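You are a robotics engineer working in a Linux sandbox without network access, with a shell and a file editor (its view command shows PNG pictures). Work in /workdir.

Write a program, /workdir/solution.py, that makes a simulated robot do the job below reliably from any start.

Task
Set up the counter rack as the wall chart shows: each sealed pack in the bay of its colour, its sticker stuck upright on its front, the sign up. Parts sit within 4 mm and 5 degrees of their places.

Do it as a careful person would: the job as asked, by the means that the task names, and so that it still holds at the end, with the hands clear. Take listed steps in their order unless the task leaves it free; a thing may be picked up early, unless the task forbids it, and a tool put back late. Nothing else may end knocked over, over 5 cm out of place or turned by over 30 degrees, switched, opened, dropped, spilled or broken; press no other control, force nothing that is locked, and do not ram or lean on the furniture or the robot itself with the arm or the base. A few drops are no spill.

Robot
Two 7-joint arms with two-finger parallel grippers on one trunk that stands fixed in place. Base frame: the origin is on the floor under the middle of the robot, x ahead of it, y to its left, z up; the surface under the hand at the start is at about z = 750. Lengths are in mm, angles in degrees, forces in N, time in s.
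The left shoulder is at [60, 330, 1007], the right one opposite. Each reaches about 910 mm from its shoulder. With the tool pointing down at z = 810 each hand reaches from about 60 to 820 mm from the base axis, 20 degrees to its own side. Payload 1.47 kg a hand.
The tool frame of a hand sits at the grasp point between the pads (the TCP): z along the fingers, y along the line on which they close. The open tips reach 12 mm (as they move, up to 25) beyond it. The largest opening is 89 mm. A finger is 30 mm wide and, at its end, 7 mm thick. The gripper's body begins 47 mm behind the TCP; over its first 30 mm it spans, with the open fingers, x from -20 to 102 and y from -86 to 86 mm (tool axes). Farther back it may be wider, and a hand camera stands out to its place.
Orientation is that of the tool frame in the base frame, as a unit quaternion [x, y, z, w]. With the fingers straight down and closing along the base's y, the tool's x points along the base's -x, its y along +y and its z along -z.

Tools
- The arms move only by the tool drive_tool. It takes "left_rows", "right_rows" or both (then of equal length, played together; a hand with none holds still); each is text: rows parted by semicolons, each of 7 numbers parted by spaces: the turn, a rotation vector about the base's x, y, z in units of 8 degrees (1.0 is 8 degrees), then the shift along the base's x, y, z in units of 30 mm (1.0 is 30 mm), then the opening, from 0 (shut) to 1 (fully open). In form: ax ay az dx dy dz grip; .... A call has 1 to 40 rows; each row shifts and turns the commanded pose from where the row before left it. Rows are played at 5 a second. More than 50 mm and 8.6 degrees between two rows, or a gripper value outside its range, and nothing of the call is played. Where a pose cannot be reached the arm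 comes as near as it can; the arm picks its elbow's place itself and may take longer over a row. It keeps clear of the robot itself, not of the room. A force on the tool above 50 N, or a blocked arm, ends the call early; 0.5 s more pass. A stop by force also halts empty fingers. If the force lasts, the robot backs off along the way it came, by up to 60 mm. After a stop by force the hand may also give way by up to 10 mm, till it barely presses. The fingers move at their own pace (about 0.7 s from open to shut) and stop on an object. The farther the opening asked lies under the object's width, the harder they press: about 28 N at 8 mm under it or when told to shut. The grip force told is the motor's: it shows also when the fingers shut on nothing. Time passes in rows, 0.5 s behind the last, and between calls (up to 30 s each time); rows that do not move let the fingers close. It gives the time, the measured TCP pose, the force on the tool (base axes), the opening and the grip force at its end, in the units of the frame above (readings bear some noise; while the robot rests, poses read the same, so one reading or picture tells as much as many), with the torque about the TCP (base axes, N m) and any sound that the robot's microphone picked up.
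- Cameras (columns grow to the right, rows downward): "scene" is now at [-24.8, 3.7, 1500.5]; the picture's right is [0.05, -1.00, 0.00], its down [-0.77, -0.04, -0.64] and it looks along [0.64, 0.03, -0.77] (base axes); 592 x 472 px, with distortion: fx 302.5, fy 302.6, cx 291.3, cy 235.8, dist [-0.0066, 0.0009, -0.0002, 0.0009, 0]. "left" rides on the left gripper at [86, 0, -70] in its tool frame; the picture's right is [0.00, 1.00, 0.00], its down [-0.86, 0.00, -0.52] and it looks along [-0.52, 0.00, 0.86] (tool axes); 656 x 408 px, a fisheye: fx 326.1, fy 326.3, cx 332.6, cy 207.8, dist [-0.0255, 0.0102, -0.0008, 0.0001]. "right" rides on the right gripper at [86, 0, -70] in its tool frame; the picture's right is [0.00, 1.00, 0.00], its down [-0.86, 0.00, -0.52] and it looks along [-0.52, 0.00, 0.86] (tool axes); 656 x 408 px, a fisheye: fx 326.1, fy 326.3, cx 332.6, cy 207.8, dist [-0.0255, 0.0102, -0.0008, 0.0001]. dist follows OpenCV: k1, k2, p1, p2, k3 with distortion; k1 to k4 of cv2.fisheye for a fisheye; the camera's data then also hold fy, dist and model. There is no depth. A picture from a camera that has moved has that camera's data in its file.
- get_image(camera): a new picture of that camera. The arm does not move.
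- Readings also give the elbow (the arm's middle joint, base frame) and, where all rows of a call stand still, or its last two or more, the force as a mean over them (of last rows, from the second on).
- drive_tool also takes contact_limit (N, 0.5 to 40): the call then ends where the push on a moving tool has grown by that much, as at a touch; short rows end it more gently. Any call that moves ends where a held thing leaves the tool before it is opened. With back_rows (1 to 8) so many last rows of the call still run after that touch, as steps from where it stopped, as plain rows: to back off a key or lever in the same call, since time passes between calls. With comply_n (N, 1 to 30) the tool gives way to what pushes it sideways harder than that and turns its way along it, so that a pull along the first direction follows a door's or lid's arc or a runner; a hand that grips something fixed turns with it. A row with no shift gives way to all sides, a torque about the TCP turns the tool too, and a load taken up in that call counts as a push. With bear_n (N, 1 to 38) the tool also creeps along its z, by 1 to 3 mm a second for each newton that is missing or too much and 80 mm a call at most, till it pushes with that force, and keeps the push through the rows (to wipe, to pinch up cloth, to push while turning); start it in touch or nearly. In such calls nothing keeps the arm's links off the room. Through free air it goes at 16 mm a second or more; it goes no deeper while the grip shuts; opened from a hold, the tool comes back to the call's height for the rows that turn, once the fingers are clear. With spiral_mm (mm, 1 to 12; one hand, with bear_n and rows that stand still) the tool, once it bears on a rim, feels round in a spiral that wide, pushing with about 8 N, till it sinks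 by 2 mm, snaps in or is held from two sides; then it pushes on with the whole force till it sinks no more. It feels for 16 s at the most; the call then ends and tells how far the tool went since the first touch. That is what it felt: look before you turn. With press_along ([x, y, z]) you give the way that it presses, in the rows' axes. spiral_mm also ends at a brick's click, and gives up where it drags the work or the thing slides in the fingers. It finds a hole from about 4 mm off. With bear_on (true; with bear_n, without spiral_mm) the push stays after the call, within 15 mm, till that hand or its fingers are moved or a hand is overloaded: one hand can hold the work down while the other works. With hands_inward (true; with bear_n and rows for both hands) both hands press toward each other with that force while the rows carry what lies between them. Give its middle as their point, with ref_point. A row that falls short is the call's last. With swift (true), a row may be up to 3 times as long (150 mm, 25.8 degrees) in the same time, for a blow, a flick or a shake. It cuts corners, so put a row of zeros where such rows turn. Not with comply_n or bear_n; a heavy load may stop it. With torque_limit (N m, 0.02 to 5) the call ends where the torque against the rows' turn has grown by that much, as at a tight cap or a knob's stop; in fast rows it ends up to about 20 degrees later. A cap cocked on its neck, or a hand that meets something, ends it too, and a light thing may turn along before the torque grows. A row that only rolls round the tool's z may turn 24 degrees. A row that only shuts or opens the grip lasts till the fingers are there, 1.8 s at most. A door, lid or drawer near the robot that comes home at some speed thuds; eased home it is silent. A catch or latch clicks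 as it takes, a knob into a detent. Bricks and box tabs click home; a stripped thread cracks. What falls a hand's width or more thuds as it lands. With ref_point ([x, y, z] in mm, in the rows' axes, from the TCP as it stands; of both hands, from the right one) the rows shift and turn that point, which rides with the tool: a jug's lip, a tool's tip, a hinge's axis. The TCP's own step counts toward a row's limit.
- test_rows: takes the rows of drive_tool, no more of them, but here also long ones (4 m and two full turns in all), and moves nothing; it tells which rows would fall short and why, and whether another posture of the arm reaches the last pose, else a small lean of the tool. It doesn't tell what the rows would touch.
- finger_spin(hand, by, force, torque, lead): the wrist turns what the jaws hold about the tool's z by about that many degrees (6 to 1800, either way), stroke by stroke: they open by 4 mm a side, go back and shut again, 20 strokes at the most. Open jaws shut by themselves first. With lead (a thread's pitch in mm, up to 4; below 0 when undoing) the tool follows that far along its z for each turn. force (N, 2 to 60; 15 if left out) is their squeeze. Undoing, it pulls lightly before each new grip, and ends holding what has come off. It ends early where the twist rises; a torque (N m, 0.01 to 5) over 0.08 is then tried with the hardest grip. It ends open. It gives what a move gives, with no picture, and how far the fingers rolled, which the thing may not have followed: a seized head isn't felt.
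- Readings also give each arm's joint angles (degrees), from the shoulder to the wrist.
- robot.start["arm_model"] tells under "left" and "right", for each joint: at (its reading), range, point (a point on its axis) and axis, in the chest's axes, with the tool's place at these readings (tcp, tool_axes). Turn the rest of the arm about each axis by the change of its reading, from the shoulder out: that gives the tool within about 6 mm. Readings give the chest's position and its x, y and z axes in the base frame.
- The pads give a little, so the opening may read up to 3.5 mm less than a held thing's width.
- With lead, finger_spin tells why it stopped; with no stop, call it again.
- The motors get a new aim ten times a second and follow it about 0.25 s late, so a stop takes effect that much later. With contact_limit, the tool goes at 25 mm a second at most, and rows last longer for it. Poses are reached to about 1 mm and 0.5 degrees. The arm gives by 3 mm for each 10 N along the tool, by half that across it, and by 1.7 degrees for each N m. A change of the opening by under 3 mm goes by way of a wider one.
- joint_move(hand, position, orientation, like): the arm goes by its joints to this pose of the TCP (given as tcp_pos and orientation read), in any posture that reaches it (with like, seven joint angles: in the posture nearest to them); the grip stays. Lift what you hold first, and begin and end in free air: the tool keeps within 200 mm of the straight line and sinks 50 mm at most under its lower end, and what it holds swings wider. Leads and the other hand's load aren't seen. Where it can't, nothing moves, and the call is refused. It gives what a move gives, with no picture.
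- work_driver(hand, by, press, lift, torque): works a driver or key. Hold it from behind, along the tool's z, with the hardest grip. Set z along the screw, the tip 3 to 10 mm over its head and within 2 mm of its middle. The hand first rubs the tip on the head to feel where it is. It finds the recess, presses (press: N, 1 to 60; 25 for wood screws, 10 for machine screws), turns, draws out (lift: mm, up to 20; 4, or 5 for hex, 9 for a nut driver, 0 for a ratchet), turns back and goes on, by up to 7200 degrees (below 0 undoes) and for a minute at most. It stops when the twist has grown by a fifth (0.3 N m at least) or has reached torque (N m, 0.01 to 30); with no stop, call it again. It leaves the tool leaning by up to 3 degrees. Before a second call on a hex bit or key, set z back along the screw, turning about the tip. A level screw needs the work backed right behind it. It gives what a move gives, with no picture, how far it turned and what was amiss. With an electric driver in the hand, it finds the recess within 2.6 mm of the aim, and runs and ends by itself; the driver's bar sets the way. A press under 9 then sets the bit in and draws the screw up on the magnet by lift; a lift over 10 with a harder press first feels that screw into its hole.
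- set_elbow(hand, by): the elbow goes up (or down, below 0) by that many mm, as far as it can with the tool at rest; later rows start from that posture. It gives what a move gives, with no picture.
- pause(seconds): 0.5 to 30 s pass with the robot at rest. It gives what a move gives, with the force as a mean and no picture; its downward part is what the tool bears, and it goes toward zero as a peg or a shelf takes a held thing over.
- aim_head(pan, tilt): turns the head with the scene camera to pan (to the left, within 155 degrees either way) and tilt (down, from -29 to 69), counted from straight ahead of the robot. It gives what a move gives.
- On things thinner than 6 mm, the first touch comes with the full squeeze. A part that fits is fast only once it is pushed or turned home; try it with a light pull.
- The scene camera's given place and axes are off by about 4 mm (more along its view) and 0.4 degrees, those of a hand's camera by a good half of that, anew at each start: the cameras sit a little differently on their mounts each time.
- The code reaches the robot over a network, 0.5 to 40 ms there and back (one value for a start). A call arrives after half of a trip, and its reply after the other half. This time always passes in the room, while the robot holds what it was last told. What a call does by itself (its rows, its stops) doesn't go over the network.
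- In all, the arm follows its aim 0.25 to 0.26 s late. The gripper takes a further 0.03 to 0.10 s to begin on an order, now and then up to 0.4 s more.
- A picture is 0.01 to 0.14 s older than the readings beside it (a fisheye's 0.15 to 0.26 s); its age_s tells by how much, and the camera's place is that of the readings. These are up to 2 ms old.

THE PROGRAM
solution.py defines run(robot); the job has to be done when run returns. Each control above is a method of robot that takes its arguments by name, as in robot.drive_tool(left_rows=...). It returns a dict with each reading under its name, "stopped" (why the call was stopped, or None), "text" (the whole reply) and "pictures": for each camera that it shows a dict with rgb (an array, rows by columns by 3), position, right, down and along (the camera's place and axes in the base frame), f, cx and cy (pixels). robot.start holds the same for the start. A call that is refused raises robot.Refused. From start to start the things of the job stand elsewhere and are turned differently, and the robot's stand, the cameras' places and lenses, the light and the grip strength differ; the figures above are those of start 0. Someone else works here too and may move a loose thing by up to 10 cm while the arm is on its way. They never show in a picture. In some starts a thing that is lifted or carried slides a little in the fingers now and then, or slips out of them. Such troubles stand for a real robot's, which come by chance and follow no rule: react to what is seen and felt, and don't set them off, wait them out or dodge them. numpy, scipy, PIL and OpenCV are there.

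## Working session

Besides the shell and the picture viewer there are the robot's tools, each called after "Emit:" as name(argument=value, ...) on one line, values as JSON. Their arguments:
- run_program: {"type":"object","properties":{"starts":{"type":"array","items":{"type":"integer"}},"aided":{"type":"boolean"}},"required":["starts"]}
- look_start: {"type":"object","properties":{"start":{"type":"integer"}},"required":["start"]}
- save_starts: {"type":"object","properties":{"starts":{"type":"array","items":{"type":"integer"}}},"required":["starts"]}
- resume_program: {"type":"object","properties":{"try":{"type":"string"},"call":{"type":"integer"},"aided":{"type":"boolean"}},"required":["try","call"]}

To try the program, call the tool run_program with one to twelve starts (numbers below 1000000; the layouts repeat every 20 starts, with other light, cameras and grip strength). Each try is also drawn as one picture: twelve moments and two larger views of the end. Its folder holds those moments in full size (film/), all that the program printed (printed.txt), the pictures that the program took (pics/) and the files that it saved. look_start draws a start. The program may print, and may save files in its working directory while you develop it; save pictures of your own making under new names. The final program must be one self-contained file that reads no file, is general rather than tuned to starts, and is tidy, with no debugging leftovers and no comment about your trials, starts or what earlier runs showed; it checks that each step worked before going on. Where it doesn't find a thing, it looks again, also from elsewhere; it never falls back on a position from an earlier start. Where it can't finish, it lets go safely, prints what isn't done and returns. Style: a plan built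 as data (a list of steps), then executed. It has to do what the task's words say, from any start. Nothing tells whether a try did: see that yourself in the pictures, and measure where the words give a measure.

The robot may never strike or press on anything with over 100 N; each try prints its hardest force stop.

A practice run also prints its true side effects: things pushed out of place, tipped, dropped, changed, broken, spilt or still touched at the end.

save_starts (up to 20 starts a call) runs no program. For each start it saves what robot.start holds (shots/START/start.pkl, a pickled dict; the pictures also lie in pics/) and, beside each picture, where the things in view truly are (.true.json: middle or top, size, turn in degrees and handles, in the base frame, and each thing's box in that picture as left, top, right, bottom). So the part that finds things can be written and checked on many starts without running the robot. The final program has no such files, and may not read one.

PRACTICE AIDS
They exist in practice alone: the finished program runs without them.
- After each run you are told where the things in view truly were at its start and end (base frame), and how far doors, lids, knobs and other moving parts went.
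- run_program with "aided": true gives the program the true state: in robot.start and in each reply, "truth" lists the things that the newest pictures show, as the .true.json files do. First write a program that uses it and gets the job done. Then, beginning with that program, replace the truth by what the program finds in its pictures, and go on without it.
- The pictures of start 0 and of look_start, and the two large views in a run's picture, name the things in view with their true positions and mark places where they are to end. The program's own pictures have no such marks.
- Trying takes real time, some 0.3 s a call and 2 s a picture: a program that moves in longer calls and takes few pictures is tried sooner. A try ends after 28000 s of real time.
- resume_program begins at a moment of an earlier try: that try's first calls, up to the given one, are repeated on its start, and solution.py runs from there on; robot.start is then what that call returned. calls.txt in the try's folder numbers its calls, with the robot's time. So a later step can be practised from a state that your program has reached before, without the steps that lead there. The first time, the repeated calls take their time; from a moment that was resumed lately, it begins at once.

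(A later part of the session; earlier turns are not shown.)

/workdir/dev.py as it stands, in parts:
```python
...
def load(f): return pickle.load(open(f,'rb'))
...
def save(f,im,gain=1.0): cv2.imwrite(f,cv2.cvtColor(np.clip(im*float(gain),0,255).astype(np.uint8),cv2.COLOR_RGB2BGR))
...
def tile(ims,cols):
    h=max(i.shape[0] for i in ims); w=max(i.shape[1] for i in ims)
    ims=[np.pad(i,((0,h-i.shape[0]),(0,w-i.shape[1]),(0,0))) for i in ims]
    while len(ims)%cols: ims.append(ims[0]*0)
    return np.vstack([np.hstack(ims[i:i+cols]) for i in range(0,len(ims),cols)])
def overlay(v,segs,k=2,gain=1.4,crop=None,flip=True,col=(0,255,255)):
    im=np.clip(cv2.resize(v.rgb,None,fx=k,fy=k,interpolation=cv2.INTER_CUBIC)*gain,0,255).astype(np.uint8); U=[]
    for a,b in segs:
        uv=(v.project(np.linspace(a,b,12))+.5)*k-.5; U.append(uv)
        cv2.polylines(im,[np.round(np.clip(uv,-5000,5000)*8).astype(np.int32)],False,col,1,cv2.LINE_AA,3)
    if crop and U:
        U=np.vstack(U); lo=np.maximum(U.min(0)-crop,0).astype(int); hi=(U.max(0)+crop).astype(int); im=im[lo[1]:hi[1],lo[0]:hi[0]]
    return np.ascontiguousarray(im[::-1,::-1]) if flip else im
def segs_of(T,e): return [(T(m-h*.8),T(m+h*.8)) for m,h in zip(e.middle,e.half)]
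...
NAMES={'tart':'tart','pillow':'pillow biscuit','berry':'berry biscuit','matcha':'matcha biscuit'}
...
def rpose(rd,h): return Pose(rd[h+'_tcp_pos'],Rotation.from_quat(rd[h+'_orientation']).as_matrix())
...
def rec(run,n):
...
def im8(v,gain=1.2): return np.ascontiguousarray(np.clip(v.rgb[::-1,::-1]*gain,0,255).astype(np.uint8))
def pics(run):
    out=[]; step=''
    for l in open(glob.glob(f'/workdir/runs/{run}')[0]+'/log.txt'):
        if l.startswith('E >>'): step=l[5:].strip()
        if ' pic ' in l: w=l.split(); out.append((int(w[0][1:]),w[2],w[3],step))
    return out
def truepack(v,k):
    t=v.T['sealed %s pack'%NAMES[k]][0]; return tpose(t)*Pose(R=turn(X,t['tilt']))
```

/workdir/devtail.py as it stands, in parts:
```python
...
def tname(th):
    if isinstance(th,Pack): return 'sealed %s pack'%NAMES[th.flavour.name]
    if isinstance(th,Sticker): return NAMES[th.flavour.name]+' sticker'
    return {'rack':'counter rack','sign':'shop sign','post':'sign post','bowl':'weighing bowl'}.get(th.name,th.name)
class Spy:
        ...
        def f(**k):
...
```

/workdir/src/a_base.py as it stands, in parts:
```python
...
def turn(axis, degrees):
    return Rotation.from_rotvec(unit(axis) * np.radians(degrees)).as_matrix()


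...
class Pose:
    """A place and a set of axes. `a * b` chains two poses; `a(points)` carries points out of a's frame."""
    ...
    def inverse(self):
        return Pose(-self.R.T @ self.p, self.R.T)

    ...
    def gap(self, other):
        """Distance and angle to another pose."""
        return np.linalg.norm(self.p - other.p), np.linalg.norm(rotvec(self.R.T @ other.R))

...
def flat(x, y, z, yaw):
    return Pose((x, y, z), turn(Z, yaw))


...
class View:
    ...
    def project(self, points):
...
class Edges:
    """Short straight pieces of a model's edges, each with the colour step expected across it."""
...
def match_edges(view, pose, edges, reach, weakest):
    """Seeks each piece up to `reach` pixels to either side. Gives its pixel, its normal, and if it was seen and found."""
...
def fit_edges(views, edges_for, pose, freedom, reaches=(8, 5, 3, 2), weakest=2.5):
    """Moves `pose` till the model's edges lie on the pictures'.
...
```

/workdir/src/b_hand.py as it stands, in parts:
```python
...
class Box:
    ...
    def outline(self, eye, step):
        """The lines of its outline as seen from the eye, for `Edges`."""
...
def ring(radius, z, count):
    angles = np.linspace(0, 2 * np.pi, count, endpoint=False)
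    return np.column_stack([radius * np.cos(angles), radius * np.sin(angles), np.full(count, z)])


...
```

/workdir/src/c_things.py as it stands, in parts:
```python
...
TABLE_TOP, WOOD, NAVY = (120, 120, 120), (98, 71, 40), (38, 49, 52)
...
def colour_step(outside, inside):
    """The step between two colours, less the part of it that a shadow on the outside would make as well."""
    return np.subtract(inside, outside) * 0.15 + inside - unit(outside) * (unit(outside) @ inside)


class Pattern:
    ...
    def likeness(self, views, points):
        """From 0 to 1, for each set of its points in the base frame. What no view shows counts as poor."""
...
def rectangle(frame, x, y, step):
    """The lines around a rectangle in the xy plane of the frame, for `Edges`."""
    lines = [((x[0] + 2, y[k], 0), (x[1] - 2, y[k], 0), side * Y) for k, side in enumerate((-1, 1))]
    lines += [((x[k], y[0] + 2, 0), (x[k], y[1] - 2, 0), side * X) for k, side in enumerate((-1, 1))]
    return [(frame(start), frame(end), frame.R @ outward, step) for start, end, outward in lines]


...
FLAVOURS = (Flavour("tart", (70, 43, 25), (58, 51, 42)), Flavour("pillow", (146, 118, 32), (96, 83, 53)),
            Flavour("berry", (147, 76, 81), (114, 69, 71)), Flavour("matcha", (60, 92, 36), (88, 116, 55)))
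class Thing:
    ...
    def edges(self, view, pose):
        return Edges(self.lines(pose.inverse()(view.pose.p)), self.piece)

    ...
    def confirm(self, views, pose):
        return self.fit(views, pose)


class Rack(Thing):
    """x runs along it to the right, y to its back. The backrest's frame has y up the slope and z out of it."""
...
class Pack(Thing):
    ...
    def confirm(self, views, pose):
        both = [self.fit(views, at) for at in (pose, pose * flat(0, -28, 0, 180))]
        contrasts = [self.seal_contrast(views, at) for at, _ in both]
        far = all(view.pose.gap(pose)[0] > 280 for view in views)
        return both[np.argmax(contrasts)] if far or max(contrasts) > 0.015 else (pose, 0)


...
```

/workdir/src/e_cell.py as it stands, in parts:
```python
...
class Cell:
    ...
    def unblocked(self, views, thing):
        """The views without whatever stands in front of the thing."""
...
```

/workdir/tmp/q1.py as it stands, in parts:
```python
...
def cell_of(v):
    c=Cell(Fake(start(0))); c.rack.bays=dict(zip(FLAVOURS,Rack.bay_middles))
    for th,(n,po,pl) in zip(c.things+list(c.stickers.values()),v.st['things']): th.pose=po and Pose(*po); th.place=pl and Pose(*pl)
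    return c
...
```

View /workdir/start0/pics/000_scene.png

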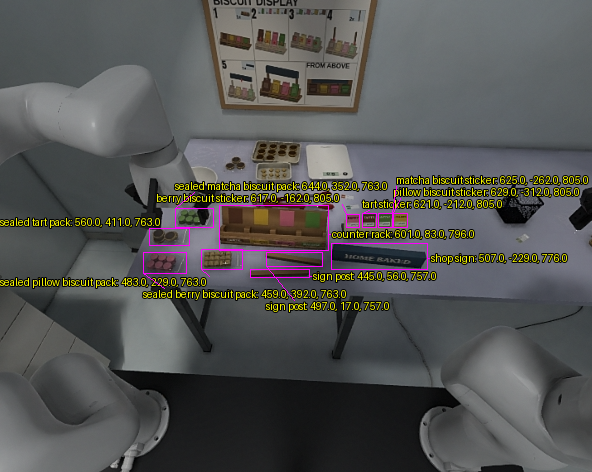

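```bash
cd /workdir; cat tmp/q1.py; sed -n 40,53p runs/026_start1/log.txt | cut -c1-150; sed -n 20,30p runs/026_start4/log.txt | cut -c1-150
```

```text
exec(open('dev.py').read())
class Fake:
    def __init__(s,st): s.start=st
def cell_of(v):
    c=Cell(Fake(start(0))); c.rack.bays=dict(zip(FLAVOURS,Rack.bay_middles))
    for th,(n,po,pl) in zip(c.things+list(c.stickers.values()),v.st['things']): th.pose=po and Pose(*po); th.place=pl and Pose(*pl)
    return c
if __name__=='__main__':
  for run in sys.argv[1:]:
    P=[p for p in pics(run) if 'post' in p[3] and 'measure' in p[2]]
    for a,b in zip(P[::4],P[1::4]):
        vs=[rec(run,a[0]),rec(run,b[0])]; c=cell_of(vs[0]); tool=rpose(vs[0].rd,vs[0].side)
        th=min(c.posts,key=lambda p:p.pose.gap(tool)[0]); t=min(vs[0].T['sign post'],key=lambda t:np.linalg.norm(t['centre']-th.pose.p))
        p0=th.pose; o=[]
        for sl in ((0,0,0),(8,-5,6),(-10,10,-10)):
            th.pose=tool*Pose((sl[0],0,sl[1]),turn(Y,sl[2]))*tool.inverse()*p0
            q,f=c.refit(th,vs,tool,21,4); o.append('%.2f %s %.1f'%(f,((q.p-t['centre'])@q.R).round(1),angle_between(q.x*np.sign(q.x[2]),Z)))
        print(run,t['tilt'],*o,sep=' | ')
  #45 drive l approach/go [364 411 849] F [0.1, -0.4, -0.3] w 65.8  
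  #47 pic l install/approach/look
E track berry pack True fit 0.45 moved [2.1 0.2] err [0.8 0.5 0. ] y-0.1 t0/0
  #49 drive l install/pick_up [364 411 839] F [-0.3, 0.7, 0.0] w 65.8  
  #50 drive l install/pick_up/feel [365 411 779] F [0.7, -0.3, -0.1] w 65.8  
  #51 drive l install/pick_up/grip [365 411 779] F [-0.4, -0.1, -0.7] w 55.8  
  #52 drive l carry_out/install [508  10 878] F [0.3, 0.2, -0.8] w 55.8  
  #53 drive l carry_out/install [508  10 877] F [0.3, 0.2, -0.1] w 55.8  
  #55 drive r watch/go [ 438 -108  955] F [0.4, -0.9, -0.3] w 89.0  
  #57 pic l insert/measure/look
  #59 pic r insert/measure/look
E track rack False fit 0.00 moved [0. 0.] err [ 0.5 -0.4  0. ] y0.4 t0/0
E TROUBLE the rack isn't where it was
E >> seat the berry pack: the rack isn't where it was
  #22 drive l carry_out/install [667  58 878] F [0.1, 0.0, -0.5] w 56.1  
  #24 drive r watch/go [588 -52 954] F [0.2, -0.1, -0.1] w 88.7  
  #26 pic l insert/measure/look
  #28 pic r insert/measure/look
E track rack True fit 0.53 moved [0.7 0. ] err [-0.3 -1.4  0. ] y-0.1 t0/0
E truepack pillow pack [ 0.3 -1.7 -0.7] -0
  #29 drive l install/insert/feel [672  58 862] F [-0.2, -0.7, -0.8] w 56.1  
  #31 pic l insert/measure/look
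  #33 pic r insert/measure/look
E track rack False fit 0.04 moved [0. 0.] err [-0.3 -1.4  0. ] y-0.1 t0/0
E TROUBLE the rack isn't where it was
```

```bash
cd /workdir; cat > tmp/r1.py <<'E'
exec(open('tmp/q1.py').read().split("if __name__")[0])
ims=[]
for run,a,b in (('026_start1',57,59),('026_start4',31,33)):
    vs=[rec(run,a),rec(run,b)]; c=cell_of(vs[0]); u=c.unblocked(vs,c.rack)
    pose,fit=c.rack.confirm(u,c.rack.pose); print(fit,c.rack.pose.gap(pose),c.rack.pattern.likeness(u,pose(c.rack.pattern.points)[None]))
    for v in u:
        e=c.rack.edges(v,pose); px,n,vis,f=match_edges(v,pose,e,3,2.5); print(vis.sum(),f.sum())
        v=copy.copy(v); v.rgb=v.rgb*(0.55+0.45*v.clear[...,None])
        e.middle,e.half=e.middle[f],e.half[f]
        ims.append(overlay(v,segs_of(pose,e),k=1))
save('tmp/o.png',tile(ims,2))
E
./py tmp/r1.py
```

```text
0.4574468085106383 (np.float64(0.639669233534272), np.float64(0.15674716131136526)) [0.65]
87 80
101 89
0.4700460829493088 (np.float64(0.15945654485294178), np.float64(0.038923618566003175)) [0.76]
108 103
109 104
```

View /workdir/tmp/o.png

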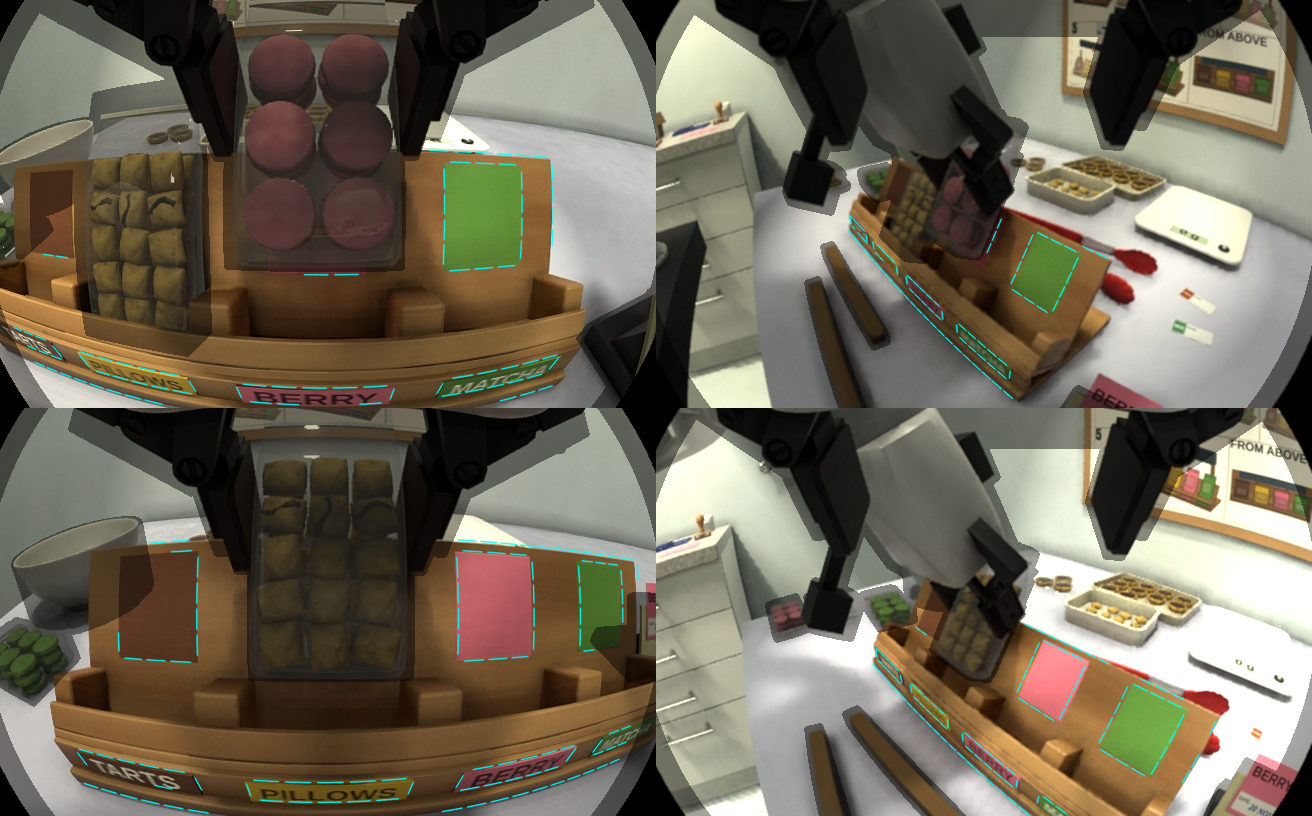

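```bash
cd /workdir; cat > tmp/k0.py <<'E'
exec(open('dev.py').read())
D=[]
for d in sorted(glob.glob('runs/02[456]_start*')):
    run=d[5:]
    P=[p for p in pics(run) if p[3].startswith('seat')]
    for i,(n,c,who,step) in enumerate(P):
        k=step.split()[2]
        if 'survey' in who: continue
        v=rec(run,n)
        if 'sealed %s pack'%NAMES[k] not in v.T: continue
        t=v.T['sealed %s pack'%NAMES[k]][0]
        tool=rpose(v.rd,v.side); own=np.linalg.norm(tool.p-t['centre'])<110
        kind='hover' if 'approach' in who else ('held' if own else 'watch') if 'measure' in who else ('after' if own else 'afterw')
        D.append((run,n,k,kind,t['tilt']))
pickle.dump(D,open('tmp/packs.pkl','wb'))
import collections
print(collections.Counter((k,kind) for _,_,k,kind,_ in D))
print(t)
ims=[]
for kind in ('hover','held','after'):
  for k in NAMES:
    r=[d for d in D if d[2]==k and d[3]==kind][3]
    v=rec(r[0],r[1]); ims.append(im8(v,1.3)[:,128:528])
save('tmp/o.png',tile(ims,4))
E
./py tmp/k0.py
```

```text
Counter({('tart', 'held'): 35, ('tart', 'watch'): 35, ('pillow', 'held'): 31, ('pillow', 'watch'): 31, ('berry', 'held'): 28, ('berry', 'watch'): 28, ('pillow', 'hover'): 19, ('berry', 'hover'): 17, ('tart', 'hover'): 14, ('pillow', 'after'): 13, ('pillow', 'afterw'): 13, ('matcha', 'held'): 12, ('matcha', 'watch'): 12, ('berry', 'after'): 11, ('berry', 'afterw'): 11, ('matcha', 'hover'): 10, ('tart', 'after'): 7, ('tart', 'afterw'): 7, ('matcha', 'after'): 6, ('matcha', 'afterw'): 6})
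{'name': 'sealed pillow biscuit pack', 'centre': [671.0, 57.0, 824.0], 'size': [56.0, 114.0, 26.0], 'yaw': -89.0, 'tilt': 60, 'foot_top_z': [768.0, 880.0]}
```

View /workdir/tmp/o.png

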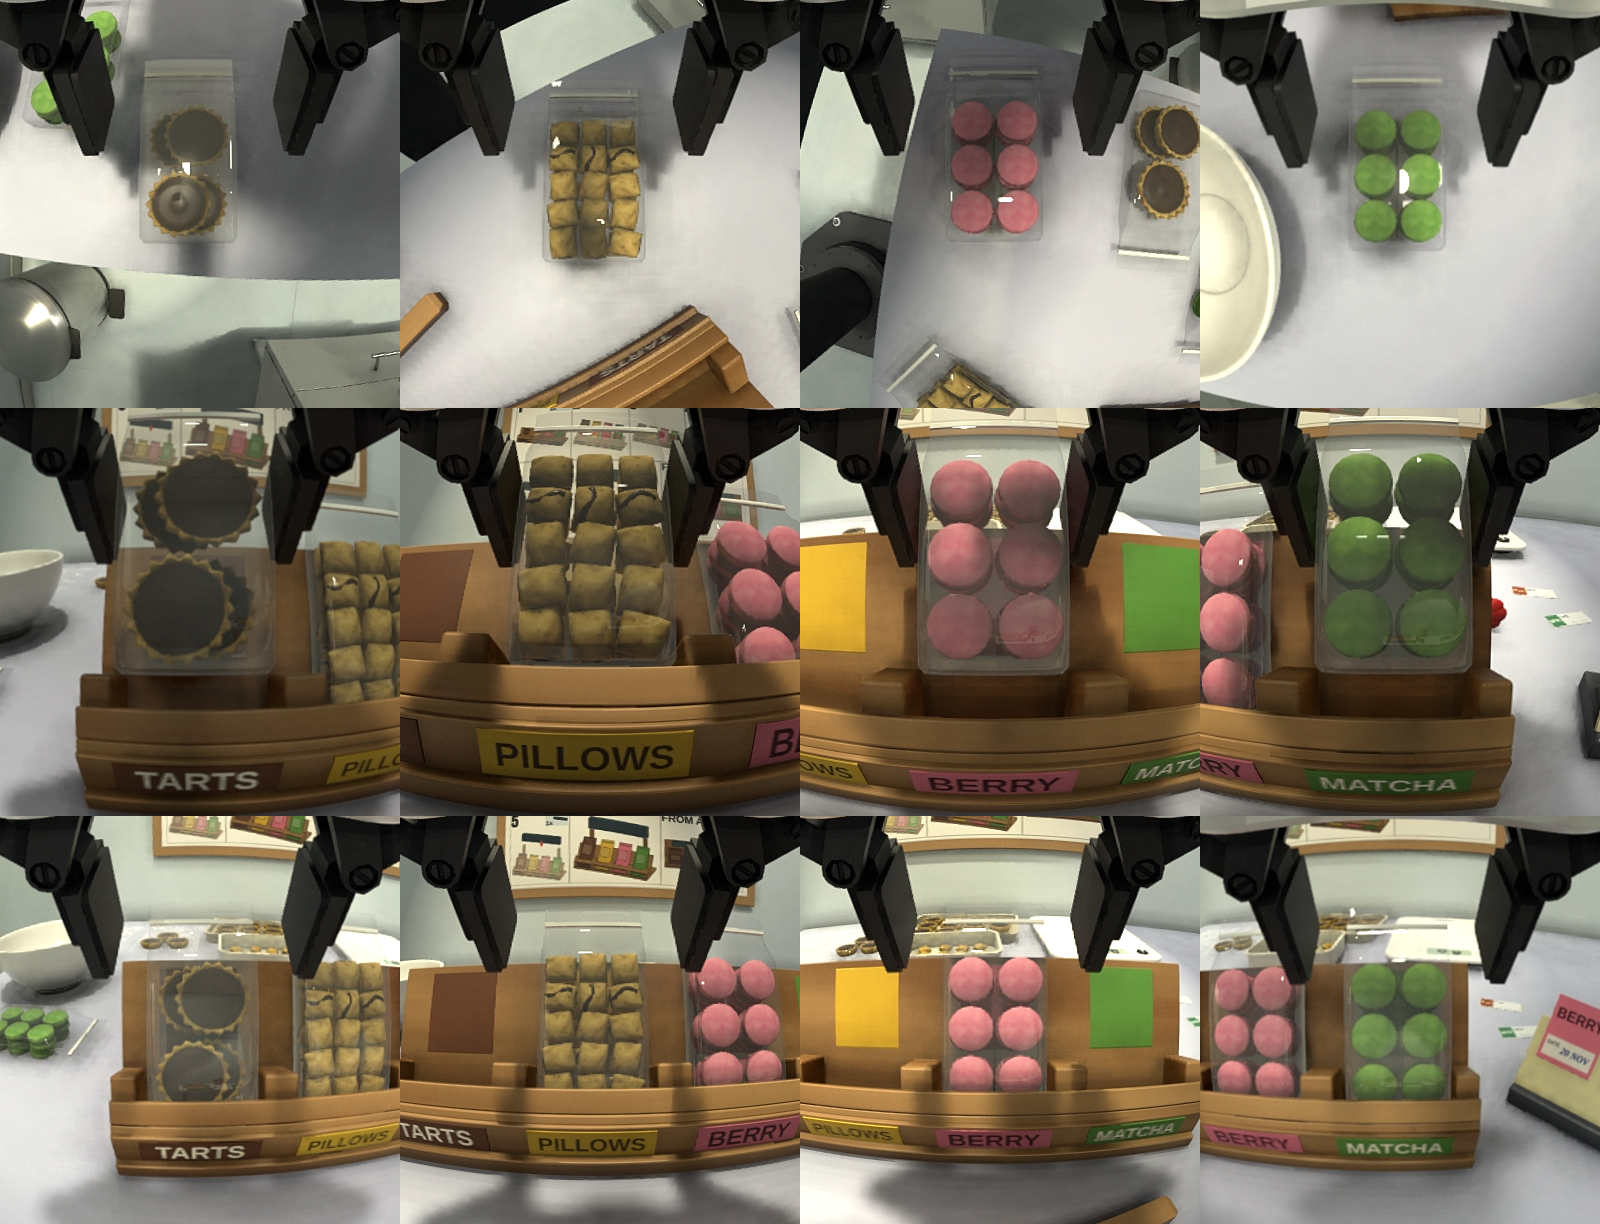

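```bash
cd /workdir; cat > tmp/k1.py <<'E'
exec(open('dev.py').read())
from scipy.optimize import least_squares
D=load('tmp/packs.pkl')
def circle(x,y,z,r,step,n=12):
    return [((x,y,z)+r*d-np.cross(d,Z)*r*3/n,(x,y,z)+r*d+np.cross(d,Z)*r*3/n,d,step) for d in ring(1,0,n)]
HUE={'tart':(1,0.3,-1.3),'pillow':(1,0.5,-1.5),'berry':(1,-1.3,0.3),'matcha':(-0.5,1.3,-0.8)}
def model(k,p):
    h=np.array(HUE[k])
    if k=='tart':
        x,y0,dy,z,r=p; return sum([circle(s*x,y0+s*dy,z,r,-h,16) for s in (1,-1)],[])
    if k=='pillow':
        x,y0,dy,z,r,r2=p; return sum([rectangle(Pose((i*x,y0+j*dy,z)),(-r,r),(-r2,r2),h) for i in (-1,0,1) for j in (-2,-1,0,1,2)],[])
    x,y0,dy,z,r=p; return sum([circle(s*x,y0+j*dy,z,r,h) for s in (1,-1) for j in (-1,0,1)],[])
P0={'tart':[5.4,-15.2,19.8,10,15.5],'pillow':[16.3,-15,15.2,8,7.3,7],'berry':[12.5,-13.5,25,8,11.5],'matcha':[12.5,-13.5,25,8,11.5]}
if __name__=='__main__':
  ims=[]
  for k in NAMES:
    V=[]
    for run,n,kk,kind,tilt in D:
        if kk==k and kind in('held','hover') and not run=='026_start12':
            v=rec(run,n); T=truepack(v,k)
            if kind=='held' and tilt<40: continue
            V.append((v,T,kind))
    p=np.array(P0[k],float)
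    for reach in (5,4,3):
        M=[]
        for v,T,kind in V:
            e=Edges(model(k,p),20); px,nm,vis,f=match_edges(v,T,e,reach,2.0); M.append((v,T,px,nm,f,np.linalg.norm(v.pose.p-T.p)/326))
        def res(q):
            e=Edges(model(k,q),20); return np.concatenate([((v.project(T(e.middle))-px)*nm).sum(1)[f]*s for v,T,px,nm,f,s in M])
        p=least_squares(res,p,loss='cauchy',f_scale=0.6,diff_step=1e-3).x
    print(k,p,np.median(abs(res(p))),np.mean([m[4].mean() for m in M]))
    for kind in('hover','held'):
        v,T,_=[x for x in V if x[2]==kind][2]; ims.append(overlay(v,segs_of(T,Edges(model(k,p),20)),k=2 if kind=='held' else 3,crop=25))
  save('tmp/o.png',tile(ims[::2]+ims[1::2],4))
E
./py tmp/k1.py
```

```text
tart [  4.93 -15.2   19.31  11.52  15.19] 0.41938354281467294 0.8777173913043478
pillow [ 17.   -13.99  15.98   8.16   7.     6.77] 0.5414186704154613 0.5289855072463769
berry [ 12.86 -13.59  25.92   9.45  11.57] 0.4937480629162804 0.7125
matcha [ 12.97 -13.58  26.01   9.04  11.52] 0.4906174196885418 0.7090643274853802
```

View /workdir/tmp/o.png

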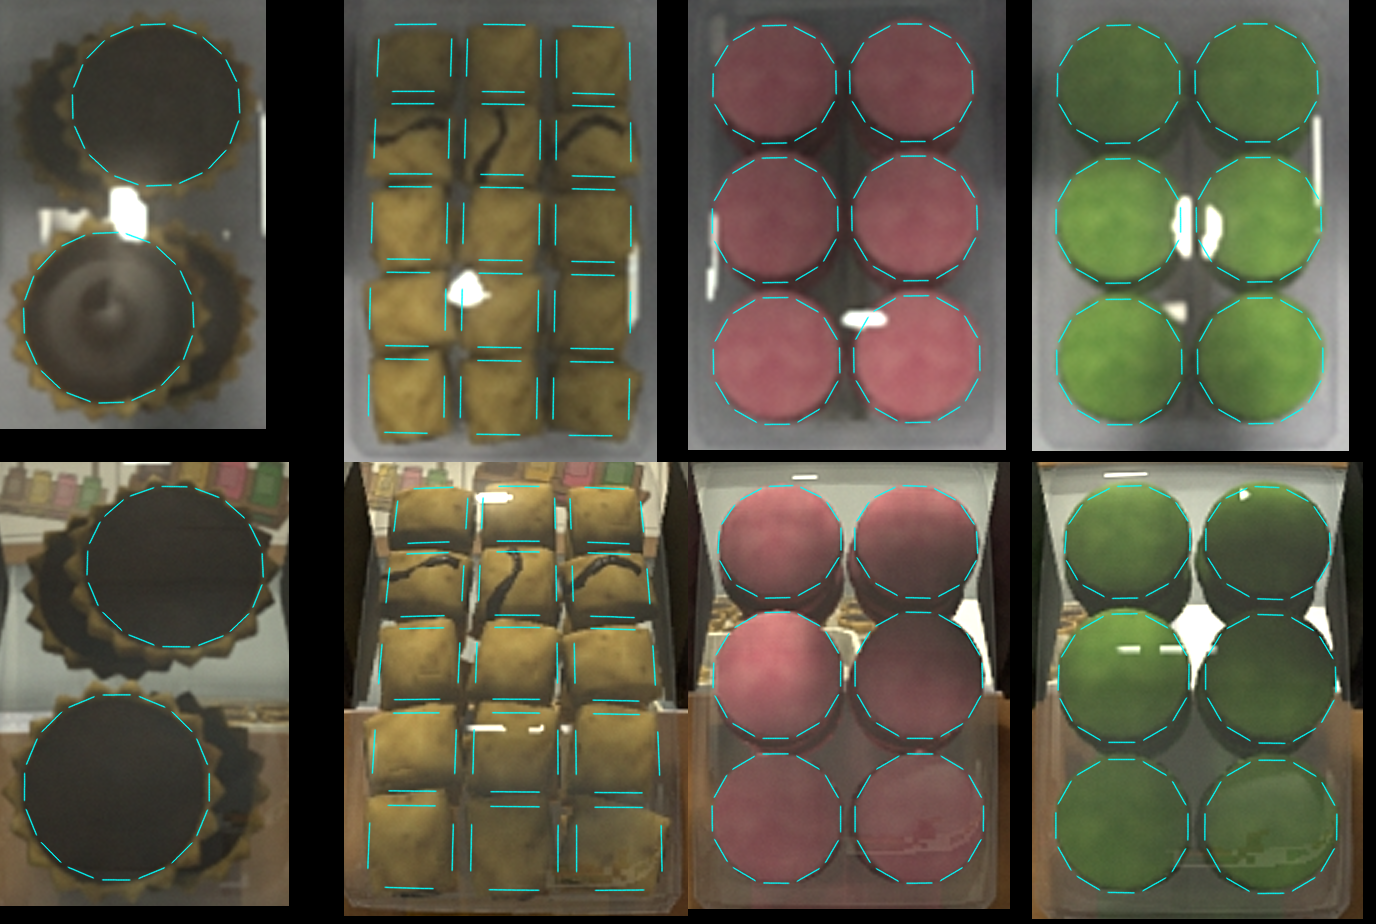

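```bash
cd /workdir; cat > tmp/r2.py <<'E'
exec(open('tmp/q1.py').read().split("if __name__")[0])
from scipy.optimize import least_squares
G=[]
for d in sorted(glob.glob('runs/02[56]_start*')):
    run=d[5:]; P=[p for p in pics(run) if ('insert/measure' in p[2] or 'install/look' in p[2])]
    for a,b in list(zip(P[::2],P[1::2]))[::2]:
        vs=[rec(run,a[0]),rec(run,b[0])]
        if 'counter rack' not in vs[0].T: continue
        c=cell_of(vs[0]); t=vs[0].T['counter rack'][0]
        G.append([c.unblocked(vs,c.rack),c.rack.pose,flat(*t['centre'][:2],750,t['yaw']),run])
print(len(G))
names='hw y0 y1 zb fw f0 f1 fy top side by bz'.split()
p=np.array([22,-55,-5,0,30,14.3,30.3,-54.5,0,164,-58.5,4.]); p0=p.copy()
B=Rack.backrest
def lines(p,eye):
    hw,y0,y1,zb,fw,f0,f1,fy,top,side,by,bz=p
    wood=colour_step(TABLE_TOP,WOOD)
    L=[l for l in Box(B,(-side,-50,-5),(side,top,0)).outline(eye,wood) if l[2]@B.y>-0.1 and l[2][0]*eye[0]<170]
    L.append(((-160,by,bz),(160,by,bz),-Y-Z,wood) if eye[1]<-60 else ((-160,-58.5,12),(160,-58.5,12),-Y,wood))
    for fl,m in zip(FLAVOURS,Rack.bay_middles):
        step=colour_step(WOOD,fl.ink) if fl.name!='tart' else (-1,-1,-0.5)
        L+=rectangle(B*Pose(zb*Z),(m-hw,m+hw),(y0,y1),step)
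        if eye[1]<-54.5-0.3*eye[2]: L+=rectangle(Pose((0,fy,0),turn(X,90)),(m-fw,m+fw),(f0,f1),step)
    return L
def E(p,eye):
    out=[]
    for (a,b,o,s),(a0,b0,_,_) in zip(lines(p,eye),lines(p0,eye)):
        n=max(1,round(np.linalg.norm(np.subtract(b0,a0))/24)); a=np.array(a,float); b=np.array(b,float)
        out+=[(a+(b-a)*i/n,a+(b-a)*(i+1)/n,o,s) for i in range(n)]
    return Edges(out,1000)
for it in range(4):
    M=[]; errs=[]; fits=[]
    for g in G:
        eyes={id(v):g[2].inverse()(v.pose.p) for v in g[0]}
        g[1],f=fit_edges(g[0],lambda v,po:E(p,eyes[id(v)]),g[1],(8,8,0,0,0,5),(5,4,3)); fits.append(f); errs.append((g[2].inverse()*g[1]).p)
    errs=np.array(errs); ok=np.linalg.norm(errs,axis=1)<5; bias=errs[ok].mean(0); print('fit',np.mean(fits),np.min(fits),'bias',bias,errs[ok].std(0),ok.mean())
    for g,o in zip(G,ok):
        if o:
          for v in g[0]:
            eye=g[2].inverse()(v.pose.p); e=E(p,eye); T=g[1]*Pose(-bias); px,nm,vis,f=match_edges(v,T,e,5,2.5)
            J=[(E(p+0.1*np.eye(len(p))[k],eye).middle-e.middle)/0.1 for k in range(len(p))]
            r=((v.project(T(e.middle))-px)*nm).sum(1)
            A=np.array([((v.project(T(e.middle+j*0.1))-px)*nm).sum(1)-r for j in J]).T/0.1
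            M.append((r[f],A[f]))
    r=np.concatenate([m[0] for m in M]); A=np.vstack([m[1] for m in M])
    d=least_squares(lambda d:np.r_[r+A@d,d*1.0],np.zeros(len(p)),loss='cauchy',f_scale=1).x; p=p+d
    print(dict(zip(names,p.round(1).tolist())),np.median(abs(r)),np.median(abs(r+A@d)))
E
OMP_NUM_THREADS=1 ./py tmp/r2.py
```

```text
85
fit 0.7190995654214919 0.47107438016528924 bias [ 0.   -1.05  0.  ] [0.71 0.83 0.  ] 1.0
{'hw': 22.0, 'y0': -55.5, 'y1': -5.4, 'zb': -0.6, 'fw': 30.1, 'f0': 13.9, 'f1': 30.5, 'fy': -55.6, 'top': -0.9, 'side': 163.5, 'by': -59.3, 'bz': 3.5} 1.1968965489252756 0.5632009149385668
fit 0.7805874203843604 0.5833333333333334 bias [ 0.01 -0.09  0.  ] [0.73 0.92 0.  ] 1.0
{'hw': 22.0, 'y0': -55.5, 'y1': -5.4, 'zb': -0.7, 'fw': 30.1, 'f0': 13.6, 'f1': 30.5, 'fy': -55.7, 'top': -1.0, 'side': 163.4, 'by': -59.3, 'bz': 3.5} 0.5302510056240175 0.5285047118925572
fit 0.7841875999467707 0.6071428571428571 bias [ 0.01 -0.    0.  ] [0.73 0.94 0.  ] 1.0
{'hw': 22.0, 'y0': -55.5, 'y1': -5.4, 'zb': -0.7, 'fw': 30.1, 'f0': 13.6, 'f1': 30.5, 'fy': -55.6, 'top': -1.0, 'side': 163.4, 'by': -59.3, 'bz': 3.4} 0.5219751535928137 0.520154517299056
fit 0.7846821012489448 0.5833333333333334 bias [0.   0.01 0.  ] [0.73 0.94 0.  ] 1.0
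{'hw': 22.0, 'y0': -55.5, 'y1': -5.4, 'zb': -0.7, 'fw': 30.1, 'f0': 13.6, 'f1': 30.5, 'fy': -55.6, 'top': -1.0, 'side': 163.3, 'by': -59.3, 'bz': 3.4} 0.5236979248326724 0.5210222542510387
```

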